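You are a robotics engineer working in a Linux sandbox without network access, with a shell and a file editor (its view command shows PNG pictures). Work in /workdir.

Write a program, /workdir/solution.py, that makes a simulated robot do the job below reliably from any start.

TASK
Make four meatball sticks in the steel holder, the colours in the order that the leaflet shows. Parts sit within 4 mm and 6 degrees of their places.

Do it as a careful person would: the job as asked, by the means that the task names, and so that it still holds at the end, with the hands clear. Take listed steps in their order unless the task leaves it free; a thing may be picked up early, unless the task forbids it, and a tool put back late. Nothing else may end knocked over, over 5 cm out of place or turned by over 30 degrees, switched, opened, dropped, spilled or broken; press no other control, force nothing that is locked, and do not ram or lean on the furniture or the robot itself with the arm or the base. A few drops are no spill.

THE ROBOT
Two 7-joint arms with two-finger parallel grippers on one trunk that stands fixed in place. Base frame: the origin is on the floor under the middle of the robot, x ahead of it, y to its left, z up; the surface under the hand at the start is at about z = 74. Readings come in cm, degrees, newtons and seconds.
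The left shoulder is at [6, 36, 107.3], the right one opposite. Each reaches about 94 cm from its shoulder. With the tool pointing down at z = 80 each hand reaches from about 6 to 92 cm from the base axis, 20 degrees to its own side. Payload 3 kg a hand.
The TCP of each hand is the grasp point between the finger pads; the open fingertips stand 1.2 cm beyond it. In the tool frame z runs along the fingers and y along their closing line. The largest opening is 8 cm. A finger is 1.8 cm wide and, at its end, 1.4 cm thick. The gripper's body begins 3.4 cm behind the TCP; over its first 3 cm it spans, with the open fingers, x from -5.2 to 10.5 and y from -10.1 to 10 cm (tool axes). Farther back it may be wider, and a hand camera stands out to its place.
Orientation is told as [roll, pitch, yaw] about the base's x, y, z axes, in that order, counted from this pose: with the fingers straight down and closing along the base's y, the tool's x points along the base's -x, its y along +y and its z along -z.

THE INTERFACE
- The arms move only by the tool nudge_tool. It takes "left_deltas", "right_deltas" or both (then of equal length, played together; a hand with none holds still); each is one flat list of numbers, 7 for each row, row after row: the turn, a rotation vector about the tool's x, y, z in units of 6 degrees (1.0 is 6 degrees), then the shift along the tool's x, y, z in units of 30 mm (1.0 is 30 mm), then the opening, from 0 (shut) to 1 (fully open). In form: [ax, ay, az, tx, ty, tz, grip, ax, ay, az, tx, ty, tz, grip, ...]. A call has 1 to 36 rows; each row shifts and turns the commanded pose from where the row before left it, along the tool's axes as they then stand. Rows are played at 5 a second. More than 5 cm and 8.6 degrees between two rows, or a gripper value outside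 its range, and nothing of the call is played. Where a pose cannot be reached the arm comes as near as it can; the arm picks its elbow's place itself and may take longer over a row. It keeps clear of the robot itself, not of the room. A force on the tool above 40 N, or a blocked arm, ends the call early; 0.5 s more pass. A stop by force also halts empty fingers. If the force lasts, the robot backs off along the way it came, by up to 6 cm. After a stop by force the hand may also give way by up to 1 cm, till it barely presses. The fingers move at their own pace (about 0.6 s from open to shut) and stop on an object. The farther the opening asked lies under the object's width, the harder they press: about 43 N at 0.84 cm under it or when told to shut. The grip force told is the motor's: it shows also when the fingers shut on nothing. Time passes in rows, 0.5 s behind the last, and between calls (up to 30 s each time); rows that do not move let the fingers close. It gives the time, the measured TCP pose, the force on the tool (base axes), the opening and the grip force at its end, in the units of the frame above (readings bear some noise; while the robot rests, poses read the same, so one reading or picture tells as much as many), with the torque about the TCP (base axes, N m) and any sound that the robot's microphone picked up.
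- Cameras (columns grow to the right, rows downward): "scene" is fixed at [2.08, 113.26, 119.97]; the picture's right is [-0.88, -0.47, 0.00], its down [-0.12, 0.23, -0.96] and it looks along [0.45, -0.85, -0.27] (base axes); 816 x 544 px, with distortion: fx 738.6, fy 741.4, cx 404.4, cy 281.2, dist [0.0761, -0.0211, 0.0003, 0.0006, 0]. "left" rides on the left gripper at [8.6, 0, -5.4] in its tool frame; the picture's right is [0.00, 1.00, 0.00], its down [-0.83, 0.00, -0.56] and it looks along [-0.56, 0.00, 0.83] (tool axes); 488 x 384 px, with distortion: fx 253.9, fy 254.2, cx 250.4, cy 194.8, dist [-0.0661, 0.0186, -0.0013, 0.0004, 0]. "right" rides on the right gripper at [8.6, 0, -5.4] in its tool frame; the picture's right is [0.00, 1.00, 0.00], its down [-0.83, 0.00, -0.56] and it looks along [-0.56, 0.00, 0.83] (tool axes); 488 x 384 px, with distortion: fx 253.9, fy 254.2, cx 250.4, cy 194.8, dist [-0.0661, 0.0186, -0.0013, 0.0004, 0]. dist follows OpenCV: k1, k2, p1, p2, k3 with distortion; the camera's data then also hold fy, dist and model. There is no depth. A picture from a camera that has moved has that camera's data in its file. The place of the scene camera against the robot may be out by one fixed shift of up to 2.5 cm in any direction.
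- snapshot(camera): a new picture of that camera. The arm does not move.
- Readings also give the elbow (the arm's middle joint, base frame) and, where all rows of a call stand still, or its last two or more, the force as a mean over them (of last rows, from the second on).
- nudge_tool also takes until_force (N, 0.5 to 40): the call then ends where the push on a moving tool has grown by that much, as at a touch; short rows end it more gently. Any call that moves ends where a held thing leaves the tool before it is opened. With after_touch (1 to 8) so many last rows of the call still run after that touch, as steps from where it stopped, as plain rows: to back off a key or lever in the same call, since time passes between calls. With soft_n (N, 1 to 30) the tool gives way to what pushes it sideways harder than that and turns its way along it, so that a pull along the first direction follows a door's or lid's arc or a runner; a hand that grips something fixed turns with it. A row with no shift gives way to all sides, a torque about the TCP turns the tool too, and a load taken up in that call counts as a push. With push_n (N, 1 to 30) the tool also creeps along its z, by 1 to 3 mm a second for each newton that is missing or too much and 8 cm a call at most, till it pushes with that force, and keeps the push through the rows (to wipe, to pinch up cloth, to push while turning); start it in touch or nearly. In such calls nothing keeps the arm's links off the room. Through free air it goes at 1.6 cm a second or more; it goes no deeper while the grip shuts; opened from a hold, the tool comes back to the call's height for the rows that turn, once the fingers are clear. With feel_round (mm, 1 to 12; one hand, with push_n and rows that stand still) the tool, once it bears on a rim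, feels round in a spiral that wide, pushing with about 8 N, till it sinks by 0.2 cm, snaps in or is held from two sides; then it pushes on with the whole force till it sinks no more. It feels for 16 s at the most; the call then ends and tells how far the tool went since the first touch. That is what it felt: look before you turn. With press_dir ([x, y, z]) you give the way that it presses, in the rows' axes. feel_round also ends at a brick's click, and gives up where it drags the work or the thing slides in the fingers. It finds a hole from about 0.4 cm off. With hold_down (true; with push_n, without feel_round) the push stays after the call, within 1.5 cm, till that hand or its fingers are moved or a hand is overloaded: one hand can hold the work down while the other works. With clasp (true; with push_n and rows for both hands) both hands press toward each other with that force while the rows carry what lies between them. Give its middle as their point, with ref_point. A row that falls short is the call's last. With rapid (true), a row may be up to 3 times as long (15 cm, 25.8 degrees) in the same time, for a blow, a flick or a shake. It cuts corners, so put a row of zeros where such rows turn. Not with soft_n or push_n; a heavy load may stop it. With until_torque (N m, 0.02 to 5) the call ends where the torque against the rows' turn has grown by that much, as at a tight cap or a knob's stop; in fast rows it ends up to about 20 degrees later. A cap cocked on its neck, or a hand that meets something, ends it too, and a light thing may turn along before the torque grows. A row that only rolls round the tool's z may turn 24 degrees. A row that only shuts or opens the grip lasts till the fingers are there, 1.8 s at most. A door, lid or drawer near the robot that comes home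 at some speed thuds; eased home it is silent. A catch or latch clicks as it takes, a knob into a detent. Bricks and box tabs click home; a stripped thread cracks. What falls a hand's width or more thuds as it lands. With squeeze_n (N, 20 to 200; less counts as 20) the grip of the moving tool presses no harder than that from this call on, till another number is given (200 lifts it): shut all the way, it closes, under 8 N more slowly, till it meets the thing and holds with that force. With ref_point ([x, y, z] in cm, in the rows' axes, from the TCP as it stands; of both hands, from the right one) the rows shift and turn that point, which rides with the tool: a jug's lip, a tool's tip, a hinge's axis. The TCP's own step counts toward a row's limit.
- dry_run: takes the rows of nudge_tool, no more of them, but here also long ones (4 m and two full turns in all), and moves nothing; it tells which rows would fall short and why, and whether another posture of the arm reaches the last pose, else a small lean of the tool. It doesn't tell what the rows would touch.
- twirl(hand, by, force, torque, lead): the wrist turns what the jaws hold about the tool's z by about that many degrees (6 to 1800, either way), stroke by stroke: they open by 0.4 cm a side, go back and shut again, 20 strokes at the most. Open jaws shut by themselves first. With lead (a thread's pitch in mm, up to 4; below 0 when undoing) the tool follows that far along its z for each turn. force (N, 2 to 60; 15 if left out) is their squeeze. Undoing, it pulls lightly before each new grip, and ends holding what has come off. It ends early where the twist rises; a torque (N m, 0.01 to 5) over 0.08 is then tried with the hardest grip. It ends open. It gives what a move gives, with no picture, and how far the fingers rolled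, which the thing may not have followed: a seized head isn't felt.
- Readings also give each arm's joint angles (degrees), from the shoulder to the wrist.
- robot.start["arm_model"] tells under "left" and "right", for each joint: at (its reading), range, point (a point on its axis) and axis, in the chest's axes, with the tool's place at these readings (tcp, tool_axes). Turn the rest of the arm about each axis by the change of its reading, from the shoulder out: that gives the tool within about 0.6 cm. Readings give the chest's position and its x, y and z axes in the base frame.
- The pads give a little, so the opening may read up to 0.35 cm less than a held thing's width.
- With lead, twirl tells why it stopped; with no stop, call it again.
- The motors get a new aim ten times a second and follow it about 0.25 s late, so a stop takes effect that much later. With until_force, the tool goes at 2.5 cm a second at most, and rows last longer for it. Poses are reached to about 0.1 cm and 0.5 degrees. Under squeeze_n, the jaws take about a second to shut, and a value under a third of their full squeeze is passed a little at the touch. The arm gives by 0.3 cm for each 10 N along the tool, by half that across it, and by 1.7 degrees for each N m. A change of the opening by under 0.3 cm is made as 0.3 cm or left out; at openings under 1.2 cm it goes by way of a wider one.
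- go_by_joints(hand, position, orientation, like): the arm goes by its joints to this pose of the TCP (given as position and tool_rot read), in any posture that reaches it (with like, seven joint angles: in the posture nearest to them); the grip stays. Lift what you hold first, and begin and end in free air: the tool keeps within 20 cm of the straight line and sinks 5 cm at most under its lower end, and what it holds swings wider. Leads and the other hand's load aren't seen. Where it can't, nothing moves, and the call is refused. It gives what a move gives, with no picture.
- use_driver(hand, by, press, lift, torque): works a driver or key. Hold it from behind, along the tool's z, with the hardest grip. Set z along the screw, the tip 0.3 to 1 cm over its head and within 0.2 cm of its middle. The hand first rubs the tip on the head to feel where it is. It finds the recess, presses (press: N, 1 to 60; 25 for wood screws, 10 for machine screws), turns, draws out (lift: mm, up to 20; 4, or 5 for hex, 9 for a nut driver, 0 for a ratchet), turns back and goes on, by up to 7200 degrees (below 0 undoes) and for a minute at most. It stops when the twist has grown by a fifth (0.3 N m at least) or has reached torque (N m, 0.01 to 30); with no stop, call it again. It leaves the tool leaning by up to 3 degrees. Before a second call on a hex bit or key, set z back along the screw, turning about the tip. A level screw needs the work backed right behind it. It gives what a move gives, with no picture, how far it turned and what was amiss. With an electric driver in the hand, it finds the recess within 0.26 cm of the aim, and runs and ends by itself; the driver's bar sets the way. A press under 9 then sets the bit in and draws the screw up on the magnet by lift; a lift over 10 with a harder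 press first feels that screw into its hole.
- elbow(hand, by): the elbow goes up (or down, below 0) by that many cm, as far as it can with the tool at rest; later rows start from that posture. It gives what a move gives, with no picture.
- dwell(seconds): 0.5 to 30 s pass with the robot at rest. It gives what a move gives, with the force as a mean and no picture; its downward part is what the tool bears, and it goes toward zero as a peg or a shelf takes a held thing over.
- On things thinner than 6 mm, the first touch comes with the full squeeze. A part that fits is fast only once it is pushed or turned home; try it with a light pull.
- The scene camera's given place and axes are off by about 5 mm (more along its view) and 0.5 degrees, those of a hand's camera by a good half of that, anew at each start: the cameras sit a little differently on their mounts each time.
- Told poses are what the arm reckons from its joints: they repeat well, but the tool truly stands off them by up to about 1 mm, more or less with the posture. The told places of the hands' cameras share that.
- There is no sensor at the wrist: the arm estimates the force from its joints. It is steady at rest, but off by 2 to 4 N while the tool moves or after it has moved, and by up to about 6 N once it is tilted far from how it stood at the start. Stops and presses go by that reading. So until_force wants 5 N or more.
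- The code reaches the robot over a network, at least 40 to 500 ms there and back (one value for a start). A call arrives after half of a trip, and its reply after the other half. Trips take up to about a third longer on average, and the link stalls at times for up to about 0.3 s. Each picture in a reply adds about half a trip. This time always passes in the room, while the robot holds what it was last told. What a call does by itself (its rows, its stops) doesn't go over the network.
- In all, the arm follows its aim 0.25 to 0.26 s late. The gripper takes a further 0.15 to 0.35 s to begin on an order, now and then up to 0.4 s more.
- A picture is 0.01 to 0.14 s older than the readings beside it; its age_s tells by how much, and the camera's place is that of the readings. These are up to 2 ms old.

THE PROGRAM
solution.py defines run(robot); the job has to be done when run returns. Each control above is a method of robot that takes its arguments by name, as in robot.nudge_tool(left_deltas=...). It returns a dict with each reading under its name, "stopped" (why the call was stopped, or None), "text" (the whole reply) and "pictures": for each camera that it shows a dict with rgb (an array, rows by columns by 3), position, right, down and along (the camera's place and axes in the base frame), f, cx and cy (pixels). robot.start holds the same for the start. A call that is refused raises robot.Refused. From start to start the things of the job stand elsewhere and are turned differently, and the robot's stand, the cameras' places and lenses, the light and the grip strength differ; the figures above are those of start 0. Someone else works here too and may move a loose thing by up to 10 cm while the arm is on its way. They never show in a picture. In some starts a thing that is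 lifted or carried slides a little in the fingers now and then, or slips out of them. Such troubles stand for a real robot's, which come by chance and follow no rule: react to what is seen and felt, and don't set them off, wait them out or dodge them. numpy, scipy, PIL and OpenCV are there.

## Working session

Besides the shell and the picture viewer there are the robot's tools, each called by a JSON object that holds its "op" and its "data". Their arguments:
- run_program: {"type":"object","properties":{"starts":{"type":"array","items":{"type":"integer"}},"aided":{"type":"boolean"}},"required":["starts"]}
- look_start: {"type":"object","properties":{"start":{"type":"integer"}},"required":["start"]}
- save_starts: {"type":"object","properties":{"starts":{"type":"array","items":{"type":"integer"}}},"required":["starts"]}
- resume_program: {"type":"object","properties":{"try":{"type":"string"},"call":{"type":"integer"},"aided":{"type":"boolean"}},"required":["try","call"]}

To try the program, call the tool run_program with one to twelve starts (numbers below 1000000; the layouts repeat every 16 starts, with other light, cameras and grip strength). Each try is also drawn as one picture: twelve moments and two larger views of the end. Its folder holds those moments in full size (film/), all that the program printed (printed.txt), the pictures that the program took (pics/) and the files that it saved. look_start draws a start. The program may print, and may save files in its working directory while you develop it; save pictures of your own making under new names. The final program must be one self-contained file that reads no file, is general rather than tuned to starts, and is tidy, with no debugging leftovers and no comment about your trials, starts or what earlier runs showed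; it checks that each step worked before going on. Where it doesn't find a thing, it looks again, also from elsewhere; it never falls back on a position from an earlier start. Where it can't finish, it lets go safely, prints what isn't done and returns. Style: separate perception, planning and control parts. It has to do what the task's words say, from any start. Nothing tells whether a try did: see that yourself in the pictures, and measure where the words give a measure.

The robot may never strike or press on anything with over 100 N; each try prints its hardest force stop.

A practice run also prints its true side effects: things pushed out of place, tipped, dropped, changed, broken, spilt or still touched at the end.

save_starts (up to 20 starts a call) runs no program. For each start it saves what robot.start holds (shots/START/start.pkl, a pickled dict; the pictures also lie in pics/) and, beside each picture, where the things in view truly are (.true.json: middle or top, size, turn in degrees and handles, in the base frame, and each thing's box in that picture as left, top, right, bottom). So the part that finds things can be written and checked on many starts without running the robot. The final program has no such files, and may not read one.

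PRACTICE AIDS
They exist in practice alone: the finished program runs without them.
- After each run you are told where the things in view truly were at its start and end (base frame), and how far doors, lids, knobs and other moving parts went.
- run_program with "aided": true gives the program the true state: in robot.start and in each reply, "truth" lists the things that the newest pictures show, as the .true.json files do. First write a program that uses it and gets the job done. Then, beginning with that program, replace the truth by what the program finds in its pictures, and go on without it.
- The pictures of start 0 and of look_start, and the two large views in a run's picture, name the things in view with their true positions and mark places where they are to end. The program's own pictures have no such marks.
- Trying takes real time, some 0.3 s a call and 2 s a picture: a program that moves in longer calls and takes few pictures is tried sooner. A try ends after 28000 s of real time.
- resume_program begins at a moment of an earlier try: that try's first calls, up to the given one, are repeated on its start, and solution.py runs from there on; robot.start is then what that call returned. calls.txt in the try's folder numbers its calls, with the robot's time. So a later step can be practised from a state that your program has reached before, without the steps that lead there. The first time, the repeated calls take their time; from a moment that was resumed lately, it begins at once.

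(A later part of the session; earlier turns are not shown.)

{"op": "run_program", "data": {"starts": [5,2,0,9], "aided": true}}

```text
start 5: the program ran to its end; ended at 901 s after 660 calls; force stops 1, the hardest at 40 N; side effects: none; picture: runs/017_start5/film.png
truly, at the start (base frame, cm): bamboo stick middle [81.9, 9.3, 81.9], turned -90.0 degrees; bamboo stick middle [81.9, 3.3, 81.9], turned -90.0 degrees; bamboo stick middle [81.5, -2.7, 81.9], turned -90.0 degrees; bamboo stick middle [81.4, -9.2, 81.9], turned -90.0 degrees; pierced black meatball middle [58.6, -25.0, 75.3], turned 97.0 degrees; pierced fish ball middle [91.5, -36.9, 75.2], turned -23.0 degrees; pierced prawn ball middle [55.8, 9.4, 75.2], turned -114.0 degrees; pierced black meatball middle [53.5, 26.5, 75.2], turned 122.0 degrees; pierced fish ball middle [77.8, 4.8, 76.1], turned -1.0 degrees; pierced prawn ball middle [72.8, 25.9, 76.1], turned 170.0 degrees; pierced black meatball middle [67.6, -28.8, 76.1], turned 28.0 degrees; pierced prawn ball middle [75.8, -27.1, 76.1], turned 176.0 degrees; pierced prawn ball middle [58.6, -14.0, 75.2], turned -124.0 degrees; pierced black meatball middle [90.5, -30.7, 75.2], turned -118.0 degrees; pierced fish ball middle [81.5, 21.2, 76.1], turned -73.0 degrees; pierced fish ball middle [84.5, -31.0, 76.1], turned 90.0 degrees
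truly, at the end (base frame, cm): bamboo stick middle [91.1, 7.0, 74.9], turned 48.0 degrees; bamboo stick middle [78.3, 7.4, 75.9], turned -122.0 degrees; bamboo stick middle [71.2, 9.7, 83.3], turned 90.0 degrees; bamboo stick middle [70.6, 3.2, 83.3], turned 153.0 degrees; pierced black meatball middle [58.6, -25.0, 75.3], turned 97.0 degrees; pierced fish ball middle [91.5, -36.9, 75.2], turned -23.0 degrees; pierced prawn ball middle [55.8, 9.4, 75.2], turned -114.0 degrees; pierced black meatball middle [53.5, 26.5, 75.2], turned 122.0 degrees; pierced fish ball middle [77.8, 4.9, 76.1], turned -1.0 degrees; pierced prawn ball middle [72.8, 25.9, 76.1], turned 170.0 degrees; pierced black meatball middle [67.6, -28.8, 76.1], turned 28.0 degrees; pierced prawn ball middle [75.8, -27.1, 76.1], turned 176.0 degrees; pierced prawn ball middle [58.6, -14.0, 75.2], turned -124.0 degrees; pierced black meatball middle [90.5, -30.7, 75.2], turned -118.0 degrees; pierced fish ball middle [81.5, 21.3, 76.1], turned -73.0 degrees; pierced fish ball middle [84.5, -30.9, 76.1], turned 90.0 degrees
Not done: socket 3 lacks: stick, prawn ball, black meatball, fish ball; socket 4 lacks: stick, black meatball, prawn ball, fish ball

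start 2: the program ran to its end; ended at 741 s after 542 calls; force stops 0; side effects: none; picture: runs/017_start2/film.png
truly, at the start (base frame, cm): bamboo stick middle [81.9, 14.3, 81.9], turned -90.0 degrees; bamboo stick middle [81.9, 8.3, 81.9], turned -90.0 degrees; bamboo stick middle [81.5, 2.3, 81.9], turned -90.0 degrees; bamboo stick middle [81.4, -4.3, 81.9], turned -90.0 degrees; pierced black meatball middle [66.7, -22.5, 76.1], turned -90.0 degrees; pierced fish ball middle [90.5, -26.6, 75.2], turned 5.0 degrees; pierced prawn ball middle [51.5, 16.4, 75.2], turned -124.0 degrees; pierced black meatball middle [67.8, 41.9, 75.2], turned -177.0 degrees; pierced fish ball middle [80.1, 29.6, 76.1], turned -31.0 degrees; pierced prawn ball middle [74.2, 32.5, 76.1], turned -90.0 degrees; pierced black meatball middle [67.5, -17.8, 76.1], turned 66.0 degrees; pierced prawn ball middle [82.6, -23.8, 76.1], turned 128.0 degrees; pierced prawn ball middle [67.9, 22.7, 76.1], turned -147.0 degrees; pierced black meatball middle [77.3, -19.4, 76.1], turned 77.0 degrees; pierced fish ball middle [83.6, 36.3, 76.1], turned -175.0 degrees; pierced fish ball middle [77.7, -31.7, 75.2], turned 100.0 degrees
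truly, at the end (base frame, cm): bamboo stick middle [70.7, 14.8, 83.3], turned -158.0 degrees; bamboo stick middle [89.4, 12.1, 74.2], turned 169.0 degrees; bamboo stick middle [70.7, 8.2, 83.3], turned 113.0 degrees; bamboo stick middle [70.7, 1.8, 83.3], turned 159.0 degrees; pierced black meatball middle [66.7, -22.5, 76.1], turned -90.0 degrees; pierced fish ball middle [90.5, -26.6, 75.2], turned 5.0 degrees; pierced prawn ball middle [51.5, 16.4, 75.2], turned -124.0 degrees; pierced black meatball middle [67.8, 41.9, 75.2], turned -177.0 degrees; pierced fish ball middle [80.1, 29.6, 76.1], turned -31.0 degrees; pierced prawn ball middle [74.2, 32.5, 76.1], turned -90.0 degrees; pierced black meatball middle [67.5, -17.8, 76.1], turned 66.0 degrees; pierced prawn ball middle [82.6, -23.8, 76.1], turned 128.0 degrees; pierced prawn ball middle [67.9, 22.7, 76.1], turned -147.0 degrees; pierced black meatball middle [77.3, -19.4, 76.1], turned 77.0 degrees; pierced fish ball middle [83.6, 36.3, 76.1], turned -175.0 degrees; pierced fish ball middle [77.7, -31.7, 75.2], turned 100.0 degrees
Not done: socket 4 lacks: stick, black meatball, prawn ball, fish ball

start 0: the program ran to its end; ended at 1173 s after 1174 calls; force stops 0; side effects: none; picture: runs/017_start0/film.png
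truly, at the start (base frame, cm): bamboo stick middle [76.9, 9.3, 81.9], turned -90.0 degrees; bamboo stick middle [76.9, 3.3, 81.9], turned -90.0 degrees; bamboo stick middle [76.5, -2.7, 81.9], turned -90.0 degrees; bamboo stick middle [76.4, -9.2, 81.9], turned -90.0 degrees; pierced black meatball middle [61.7, -27.5, 76.1], turned -90.0 degrees; pierced fish ball middle [74.0, -23.7, 76.1], turned -54.0 degrees; pierced prawn ball middle [67.2, 17.7, 76.1], turned -48.0 degrees; pierced black meatball middle [52.6, 26.3, 75.2], turned -97.0 degrees; pierced fish ball middle [85.3, 32.1, 75.2], turned -165.0 degrees; pierced prawn ball middle [67.2, 27.8, 76.1], turned 69.0 degrees; pierced black meatball middle [58.9, -21.2, 76.1], turned 116.0 degrees; pierced prawn ball middle [85.2, -32.2, 75.2], turned 106.0 degrees; pierced prawn ball middle [46.5, 12.0, 75.2], turned 32.0 degrees; pierced black meatball middle [79.2, -22.3, 76.1], turned 108.0 degrees; pierced fish ball middle [71.9, 37.0, 75.2], turned -72.0 degrees; pierced fish ball middle [64.2, -35.8, 75.2], turned 38.0 degrees
truly, at the end (base frame, cm): bamboo stick middle [84.4, 5.5, 74.2], turned -164.0 degrees; bamboo stick middle [84.3, 0.5, 74.4], turned -176.0 degrees; bamboo stick middle [65.6, 10.0, 83.3], turned 67.0 degrees; bamboo stick middle [65.5, 3.3, 83.3], turned 113.0 degrees; pierced black meatball middle [61.7, -27.5, 76.1], turned -90.0 degrees; pierced fish ball middle [74.0, -23.7, 76.1], turned -54.0 degrees; pierced prawn ball middle [67.2, 17.7, 76.1], turned -48.0 degrees; pierced black meatball middle [52.6, 26.3, 75.2], turned -97.0 degrees; pierced fish ball middle [85.3, 32.1, 75.2], turned -165.0 degrees; pierced prawn ball middle [67.2, 27.8, 76.1], turned 69.0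 degrees; pierced black meatball middle [58.9, -21.2, 76.1], turned 116.0 degrees; pierced prawn ball middle [85.2, -32.2, 75.2], turned 106.0 degrees; pierced prawn ball middle [46.5, 12.0, 75.2], turned 32.0 degrees; pierced black meatball middle [79.2, -22.3, 76.1], turned 108.0 degrees; pierced fish ball middle [71.9, 37.0, 75.2], turned -72.0 degrees; pierced fish ball middle [64.2, -35.8, 75.2], turned 38.0 degrees
Not done: socket 3 lacks: stick, prawn ball, black meatball, fish ball; socket 4 lacks: stick, black meatball, prawn ball, fish ball

start 9: the program ran to its end; ended at 832 s after 571 calls; force stops 0; side effects: none; picture: runs/017_start9/film.png
truly, at the start (base frame, cm): bamboo stick middle [76.9, -5.7, 81.9], turned -90.0 degrees; bamboo stick middle [76.9, -11.7, 81.9], turned -90.0 degrees; bamboo stick middle [76.5, -17.7, 81.9], turned -90.0 degrees; bamboo stick middle [76.4, -24.2, 81.9], turned -90.0 degrees; pierced black meatball middle [61.7, -42.5, 76.1], turned -90.0 degrees; pierced fish ball middle [82.1, -51.1, 75.2], turned 48.0 degrees; pierced prawn ball middle [58.5, 3.3, 76.1], turned 67.0 degrees; pierced black meatball middle [47.1, 13.2, 75.2], turned -90.0 degrees; pierced fish ball middle [86.6, 18.7, 75.2], turned -167.0 degrees; pierced prawn ball middle [67.7, 9.9, 76.1], turned 57.0 degrees; pierced black meatball middle [54.2, -43.5, 75.3], turned 87.0 degrees; pierced prawn ball middle [76.8, -34.9, 76.1], turned 177.0 degrees; pierced prawn ball middle [45.2, -4.8, 75.2], turned -128.0 degrees; pierced black meatball middle [66.1, -51.5, 75.2], turned -123.0 degrees; pierced fish ball middle [73.2, -3.2, 76.1], turned -16.0 degrees; pierced fish ball middle [87.0, -43.9, 75.2], turned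 171.0 degrees
truly, at the end (base frame, cm): bamboo stick middle [65.6, -5.4, 83.3], turned -68.0 degrees; bamboo stick middle [65.6, -24.9, 83.3], turned -23.0 degrees; bamboo stick middle [65.5, -11.9, 83.3], turned -114.0 degrees; bamboo stick middle [65.5, -18.4, 83.3], turned -87.0 degrees; pierced black meatball middle [61.5, -42.6, 76.1], turned -90.0 degrees; pierced fish ball middle [82.1, -51.1, 75.2], turned 48.0 degrees; pierced prawn ball middle [58.4, 3.2, 76.1], turned 67.0 degrees; pierced black meatball middle [47.1, 13.2, 75.2], turned -90.0 degrees; pierced fish ball middle [86.6, 18.7, 75.2], turned -167.0 degrees; pierced prawn ball middle [67.6, 9.8, 76.1], turned 57.0 degrees; pierced black meatball middle [54.2, -43.5, 75.3], turned 87.0 degrees; pierced prawn ball middle [76.6, -35.1, 76.1], turned 177.0 degrees; pierced prawn ball middle [45.2, -4.8, 75.2], turned -128.0 degrees; pierced black meatball middle [66.1, -51.5, 75.2], turned -123.0 degrees; pierced fish ball middle [73.1, -3.3, 76.1], turned -17.0 degrees; pierced fish ball middle [87.0, -43.9, 75.2], turned 171.0 degrees
Done: four meatball sticks stand in the holder.
```

```bash
cd /workdir && ls && wc -l src/*.py dev/tail.py && cat build.sh
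```

```text
__pycache__
build.sh
dev
pics
runs
shots
solution.py
src
start0
v
    85 src/a_head.py
   106 src/b_view.py
    57 src/c_calib.py
   147 src/d_holder.py
   170 src/e_ball.py
   218 src/f_stick.py
    63 src/g_leaflet.py
    76 src/h_scene.py
   427 src/i_plan.py
    98 src/j_arm.py
   567 src/k_job.py
    61 dev/tail.py
  2075 total
cd /workdir; cat src/*.py > solution.py; [ "$1" = final ] || cat dev/tail.py >> solution.py; [ -f "dev/$1.py" ] && cat dev/$1.py >> solution.py; python -m py_compile solution.py
```

```bash
cd /workdir && cat src/a_head.py src/b_view.py src/c_calib.py src/d_holder.py
```

```text
"""Make four meatball sticks in the steel holder, in the leaflet's order of colours.

Parts: geometry, perception, planning, control, and the job that ties them together.
Lengths are in cm and angles in degrees. A pose is [x, y, z, roll, pitch, yaw] in the base frame.
"""
import itertools
from dataclasses import dataclass, field, replace
from functools import partial

import cv2
import numpy as np
from scipy import ndimage
from scipy.optimize import least_squares
from scipy.sparse.csgraph import dijkstra
from scipy.spatial.transform import Rotation

# ======================================================================================
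# Geometry: sizes of the parts and of the robot, and small helpers
# ======================================================================================

TABLE_Z = 74.0                      # nominal; the true level is measured from the holder
TRAY_FLOOR, TRAY_RIM = 0.9, 1.3     # heights over the table, as are the next four
PLATE_TOP, SOCKET_TOP, BORE_TOP, BORE_BOTTOM = 2.3, 5.3, 4.9, 2.3
PLATE_HALF = np.array([13.0, 3.0])
SOCKET_PITCH, SOCKET_RADIUS = 6.5, 1.0
STICK_LENGTH, STICK_RADIUS, POINT_LENGTH = 14.0, 0.2, 1.2
BALL_RADIUS, BALL_HALF = 1.4, 1.2
STICKS, LAYERS = 4, 3
LEAFLET_LEAN, LEAFLET_HALF = np.radians(30), 21.0
SHELF_HEIGHT = 39.5
MAX_OPENING, SQUEEZE = 8.0, 20.0
PRAWN, FISH, BLACK, STICK = "prawn ball", "fish ball", "black meatball", "stick"

UP = np.array([0.0, 0.0, 1.0])
TOOL_DOWN = np.diag([-1.0, 1.0, -1.0])
CAMERA_PLACE = np.array([8.62, 0.0, -5.43])
CAMERA_AXES = Rotation.from_euler("zy", [90.0, -34.26], degrees=True).as_matrix()
SHOULDER = {"left": np.array([6.0, 36.0, 107.3]), "right": np.array([6.0, -36.0, 107.3])}


def unit(v):
    v = np.asarray(v, float)
    return v / np.linalg.norm(v, axis=-1, keepdims=True)


def heading(degrees):
    """The level unit vector at this angle from the base's x."""
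    return np.array([np.cos(np.radians(degrees)), np.sin(np.radians(degrees)), 0.0])


def bearing(v):
    return np.degrees(np.arctan2(v[1], v[0]))


def angle_between(a, b):
    return np.degrees(np.arccos(np.clip(np.dot(unit(a), unit(b)), -1, 1)))


def across(v):
    """Two unit vectors square to v (or to each row of v) and to each other."""
    first = unit(np.cross(v, [0.31, 0.95, 0.02]))
    return first, np.cross(unit(v), first)


def axes_of(pose):
    """The tool's axes, as columns, at this pose."""
    return Rotation.from_euler("xyz", pose[3:], degrees=True).as_matrix() @ TOOL_DOWN


def eye_of(pose):
    """The place of the hand's camera at this pose."""
    return pose[:3] + axes_of(pose) @ CAMERA_PLACE


def make_pose(place, yaw=0.0, pitch=0.0):
    return np.array([*place, 0.0, pitch, yaw], float)


def shifted(pose, shift):
    return np.r_[pose[:3] + shift, pose[3:]]


def box_corners(low, high):
    return np.array(list(itertools.product(*zip(low, high))), float)


# ======================================================================================
# Perception
# ======================================================================================

class View:
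    """One picture with its camera model; for a hand's camera also the tool's pose."""

    def __init__(self, picture, opening=None, mount_error=np.zeros(6)):
        self.picture, self.opening = picture, opening
        self.rgb = picture["rgb"].astype(np.float32)
        self.smooth = blur(self.rgb, 0.8)
        red, green, blue = np.moveaxis(np.log(self.smooth + 12), 2, 0)
        self.lightness = np.maximum(red, green)
        self.warmth, self.redness = red - blue, red - green
        self.matrix = np.array([[picture["f"], 0, picture["cx"]],
                                [0, picture.get("fy", picture["f"]), picture["cy"]], [0, 0, 1.0]])
        self.dist = np.asarray(picture.get("dist", np.zeros(5)), float)
        self.told_origin = np.asarray(picture["position"], float)
        self.told_axes = np.array([picture["right"], picture["down"], picture["along"]], float).T
        self.tool_axes = self.told_axes @ CAMERA_AXES.T
        self.tcp = self.told_origin - self.tool_axes @ CAMERA_PLACE
        self.remount(mount_error)
        self.free = self._free_of_fingers()

    def remount(self, error):
        """Correct the told camera by a shift (tool axes) and a turn (camera axes, degrees)."""
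        self.origin = self.told_origin + self.tool_axes @ error[:3]
        self.axes = self.told_axes @ Rotation.from_rotvec(error[3:], degrees=True).as_matrix()

    def from_tool(self, points):
        return self.tcp + np.asarray(points) @ self.tool_axes.T

    def to_tool(self, points):
        return (np.asarray(points) - self.tcp) @ self.tool_axes

    def project(self, points):
        """Pixels of base-frame points; what lies behind or far aside lands outside the picture."""
        q = (np.asarray(points) - self.origin) @ self.axes
        depth = np.maximum(q[..., 2], 1e-3)
        x, y = np.clip(q[..., 0] / depth, -1.7, 1.7), np.clip(q[..., 1] / depth, -1.7, 1.7)
        k1, k2, p1, p2, k3 = self.dist
        r2 = x * x + y * y
        gain = 1 + r2 * (k1 + r2 * (k2 + r2 * k3))
        u = x * gain + 2 * p1 * x * y + p2 * (r2 + 2 * x * x)
        v = y * gain + p1 * (r2 + 2 * y * y) + 2 * p2 * x * y
        return np.stack([u, v], -1) * np.diag(self.matrix)[:2] + self.matrix[:2, 2]

    def rays(self, pixels):
        pixels = np.asarray(pixels, float)
        flat = cv2.undistortPointsIter(pixels.reshape(-1, 1, 2), self.matrix, self.dist, None, None,
                                       (cv2.TERM_CRITERIA_COUNT, 12, 0))[:, 0]
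        return unit(np.c_[flat, np.ones(len(flat))] @ self.axes.T).reshape(*pixels.shape[:-1], 3)

    def on_level(self, pixels, z):
        """Where the pixels' rays meet the level z; rays that don't go down end far away."""
        rays = self.rays(pixels)
        return self.origin + rays * ((z - self.origin[2]) / np.minimum(rays[..., 2:], -0.02))

    def sees(self, pixels):
        """Which pixels lie in the picture and are not hidden by the camera's own fingers."""
        return sample(self.free, pixels) > 0.99

    def _free_of_fingers(self):
        free = np.ones(self.rgb.shape[:2], np.float32)
        if self.opening is not None:
            half = self.opening / 2
            for side in (-1, 1):
                tip = box_corners([-1.0, half - 0.1, -0.8], [1.0, half + 1.5, 1.3])
                root = box_corners([-1.1, half + 0.6, -3.6], [1.2, half + 2.9, -2.0])
                pixels = self.project(self.from_tool(np.r_[tip, root] * [1, side, 1]))
                cv2.fillConvexPoly(free, cv2.convexHull(np.round(pixels).astype(np.int32)), 0)
        return free


def sample(image, pixels):
    """Bilinear values of an image at an array of pixels; zero outside of it."""
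    flat = np.asarray(pixels, np.float32).reshape(-1, 2)
    count = len(flat)
    grid = np.pad(flat, ((0, -count % 512), (0, 0))).reshape(-1, 512, 2)
    values = cv2.remap(image, grid, None, cv2.INTER_LINEAR)
    return values.reshape(-1, *image.shape[2:])[:count].reshape(np.shape(pixels)[:-1] + image.shape[2:])


def blur(image, sigma):
    return cv2.GaussianBlur(image, (0, 0), sigma)


def disc(size):
    return cv2.getStructuringElement(cv2.MORPH_ELLIPSE, (size, size))


def crest(profiles):
    """The highest point of each row, to a fraction of a step, and its value."""
    rows = np.arange(len(profiles))
    at = profiles[:, 1:-1].argmax(1) + 1
    before, top, after = (profiles[rows, at + k] for k in (-1, 0, 1))
    bend = np.minimum(before - 2 * top + after, -1e-9)
    return at + np.clip((before - after) / (2 * bend), -1, 1), top


def peaks(score, spacing, least):
    """Indices of the local maxima of a map that pass a least value, best first."""
    found = np.argwhere((score == ndimage.maximum_filter(score, spacing)) & (score > least))
    return found[np.argsort(-score[tuple(found.T)])]


# ---- a hand camera's mount, from the finger pads ---------------------------------------

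def pad_edges(opening):
    """Points on the edges of the two black pads, and their outward normals (tool frame)."""
    front, end, back, top, waist = 0.875, 0.96, 0.93, -0.54, 0.83
    edges = [((front, 0.15, end), (front, back - 0.15, end), (0, 0, 1)),
             ((front, back, end - 0.2), (front, back, top + 0.15), (0, 1, 0)),
             ((-front, 0.15, top), (-front, waist - 0.15, top), (-1, 0, 0)),
             ((0.5, waist, top), (-0.6, waist, top), (0, 1, 0))]
    points = np.array([np.linspace(a, b, 8) for a, b, _ in edges]) + [0, opening / 2, 0]
    normals = np.array([[normal] for *_, normal in edges], float)
    mirror = [1, -1, 1]
    return np.r_[points, points * mirror], np.r_[normals, normals * mirror]


def calibrate_mount(views):
    """The mount error that lays the pads' model over the pads in pictures of one hand's camera.

    Gives the error and how far the edges then still miss, in cm.
    """
    steps = np.arange(-0.9, 0.91, 0.075)
    shifts = np.array(list(itertools.product(steps, repeat=3)))
    contrast = np.zeros(len(shifts))
    for view in views:
        view.remount(np.zeros(6))
        image = blur(np.log(view.rgb.mean(2) + 5), 1.2)
        points, normals = pad_edges(view.opening)
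        for way in (-1, 1):
            probe = (points + 0.12 * way * normals)[:, ::3].reshape(-1, 3)
            contrast += way * sample(image, view.project(view.from_tool(probe - shifts[:, None]))).sum(1)
    error = np.r_[shifts[contrast.argmax()], 0, 0, 0]

    for reach in (0.2, 0.12):
        offsets, seen = np.linspace(-reach, reach, 21), []
        for view in views:
            view.remount(error)
            points, normals = pad_edges(view.opening)
            probe = points[:, :, None] + normals[:, :, None] * offsets[:, None]
            profiles = sample(blur(view.rgb.mean(2), 0.8), view.project(view.from_tool(probe)))
            at, _ = crest(np.gradient(profiles.mean(1), axis=1))
            edge = points + normals * np.interp(at, range(len(offsets)), offsets)[:, None, None]
            ends = view.project(view.from_tool(edge[:, [0, -1]]))
            normal = unit(ends[:, 1] - ends[:, 0])[:, ::-1] * [1, -1]
            seen.append((view, points.mean(1), ends.mean(1), normal))

        def misses(error):
            gaps = []
            for view, points, pixels, normal in seen:
                view.remount(error)
                gaps.append(((view.project(view.from_tool(points)) - pixels) * normal).sum(1))
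            return np.concatenate(gaps)

        error = least_squares(lambda e: np.r_[misses(e), e[3:] * [6, 6, 1]], error,
                              loss="cauchy", f_scale=0.5).x
    return error, np.median(np.abs(misses(error))) * np.linalg.norm(CAMERA_PLACE) / views[0].matrix[0, 0]


# ---- tray and holder -----------------------------------------------------------------

@dataclass
class Frame:
    """A level frame: a thing's middle, the way of its long side, and its half sizes."""
    origin: np.ndarray
    yaw: float
    half: np.ndarray

    @property
    def axes(self):
        return np.array([heading(self.yaw), heading(self.yaw + 90), UP]).T

    @property
    def corners(self):
        return self.outer(np.c_[[[1, 1], [1, -1], [-1, -1], [-1, 1]] * self.half, np.zeros(4)])

    def outer(self, local):
        return self.origin + np.asarray(local) @ self.axes.T

    def inner(self, points):
        return (np.asarray(points) - self.origin) @ self.axes

    def outside(self, points):
        """How far the points lie outside the outline, seen from above (below 0: inside)."""
        return (np.abs(self.inner(points)[..., :2]) - self.half).max(-1)


def is_green(rgb):
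    return (rgb[..., 1] > 1.3 * rgb[..., 0]) & (rgb[..., 1] > 1.15 * rgb[..., 2]) & (rgb[..., 1] > 25)


def is_red(rgb):
    """Red, as against a prawn ball's orange."""
    red, green, blue = np.moveaxis(rgb, -1, 0)
    return (red > 1.5 * green) & (red * blue > 1.4 * green ** 2) & (red > 25)


def plan_view(views, test, z):
    """A grid of points at level z and the share of the views in which each passes a colour test."""
    x, y = np.meshgrid(np.arange(25, 110, 0.25), np.arange(-80, 80, 0.25), indexing="ij")
    points = np.dstack([x, y, np.full(x.shape, z)])
    passed, seen = np.zeros(x.shape), np.zeros(x.shape)
    for view in views:
        pixels = view.project(points)
        weight = view.sees(pixels) / np.linalg.norm(points - view.origin, axis=2) ** 3
        passed += weight * sample(test(view.smooth).astype(np.float32), pixels)
        seen += weight
    return points, np.where(seen > 0, passed / np.maximum(seen, 1e-12), np.nan)


def largest_patch(points, mask, width):
    """The box round the largest part of a mask that is at least this wide, or None."""
    brush = disc(int(4 * width) | 1)
    labels, count = ndimage.label(cv2.morphologyEx(mask.astype(np.uint8), cv2.MORPH_OPEN, brush))
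    if count == 0:
        return None
    patch = points[labels == np.bincount(labels.ravel())[1:].argmax() + 1]
    middle, size, yaw = cv2.minAreaRect(patch[:, :2].astype(np.float32))
    yaw = (yaw + (90 if size[1] > size[0] else 0)) % 180
    return Frame(np.r_[middle, patch[0, 2]], yaw, np.array(sorted(size, reverse=True)) / 2)


def find_tray(views, table_z):
    points, green = plan_view(views, is_green, table_z + TRAY_FLOOR)
    tray = largest_patch(points, green > 0.5, 2.0)
    return tray if tray is not None and tray.half[0] > PLATE_HALF[0] else None


def find_holder(views, tray, table_z):
    """The holder's rough frame, on the table, with the long axis toward the red end; or None."""
    points, green = plan_view(views, is_green, table_z + PLATE_TOP)
    plate = largest_patch(points, (green < 0.5) & (tray.outside(points) < -1.5), 4.0)
    if plate is None or np.abs(plate.half - PLATE_HALF).max() > 2.5:
        return None
    _, red = plan_view(views, is_red, table_z + PLATE_TOP + 0.5)
    along = plate.inner(points[(red > 0.3) & (plate.outside(points) < 2.0)])[:, 0]
    if len(along) < 20:
        return None
    return Frame(np.r_[plate.origin[:2], table_z], plate.yaw - 180 * (np.median(along) < 0), PLATE_HALF)


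def socket_place(holder, index, height):
    """A point on a socket's axis, at a height over the table; sockets count from the red end."""
    return holder.outer([((STICKS - 1) / 2 - index) * SOCKET_PITCH, 0, height])


def layer_height(layer):
    """The height over the table of a ball's centre on a stick."""
    return SOCKET_TOP + BALL_HALF * (2 * layer + 1)


def fit_holder(views, holder):
    """Fit the holder's frame to the dark bores of its empty sockets; None if they are not found."""
    steps = np.arange(-2.0, 2.01, 0.05)
    patch = np.dstack([*np.meshgrid(steps, steps, indexing="ij"), np.zeros((len(steps),) * 2)])
    within = np.linalg.norm(patch, axis=2) < 1.3
    sightings = []
    for view, index in itertools.product(views, range(STICKS)):
        points = socket_place(holder, index, BORE_TOP) + patch
        pixels = view.project(points)
        if view.sees(pixels[within]).all() and angle_between(view.origin - points[0, 0], UP) < 42:
            light = sample(view.lightness, pixels)
            depth = (blur(light, 7.0) - blur(light, 2.0)) * within
            if depth.max() > 0.15:
                bore = np.average(points, axis=(0, 1), weights=np.maximum(depth - 0.8 * depth.max(), 0))
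                sightings.append((index, view.origin, unit(bore - view.origin)))
    if len({index for index, *_ in sightings}) < 3:
        return None

    def misses(p):
        frame = Frame(p[:3], p[3], PLATE_HALF)
        return np.array([np.cross(ray, socket_place(frame, index, BORE_TOP) - origin)
                         for index, origin, ray in sightings])

    best = least_squares(lambda p: np.r_[misses(p).ravel(), 0.2 * (p[2] - holder.origin[2])],
                         np.r_[holder.origin, holder.yaw], loss="soft_l1", f_scale=0.06).x
    return Frame(best[:3], best[3], PLATE_HALF) if np.median(np.linalg.norm(misses(best), axis=1)) < 0.15 else None


def fit_plate(views, holder):
    """Fit the holder's frame to three edges of its plate against the tray, whatever it holds; or None."""
    length, width = PLATE_HALF
    edges = [((1 - length, -width), (length - 2, -width)), ((length - 2, width), (1 - length, width)),
             ((-length, width - 0.3), (-length, 0.3 - width))]
    outline = np.array([np.linspace([*a, PLATE_TOP], [*b, PLATE_TOP], 24) for a, b in edges])
    normals = unit(np.cross(outline[:, -1:] - outline[:, :1], UP))
    greens = [blur(is_green(view.smooth).astype(np.float32), 1.0) for view in views]

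    def placed(p):
        return Frame(np.r_[p[:2], holder.origin[2]], p[2], PLATE_HALF)

    best = np.r_[holder.origin[:2], holder.yaw]
    for reach in (2.0, 0.8):
        offsets = np.arange(-reach, reach, 0.05)
        probes = placed(best).outer(outline[:, :, None] + normals[:, :, None] * offsets[:, None])
        rises = np.gradient([sample(green, view.project(probes)) for view, green in zip(views, greens)], axis=-1)
        at, rise = (a.reshape(rises.shape[:-1]) for a in crest(rises.reshape(-1, len(offsets))))
        seen = placed(best).outer(outline + normals * (offsets[0] + 0.05 * at[..., None]))

        def misses(p):
            return ((placed(p).inner(seen) - outline) * normals).sum(-1)

        best = least_squares(lambda p: misses(p)[rise > 0.05], best, loss="cauchy", f_scale=0.1).x
    shown = ((np.abs(misses(best)) < 0.15) & (rise > 0.05)).mean(2).max(0)
    return placed(best) if shown.min() > 0.5 else None
```

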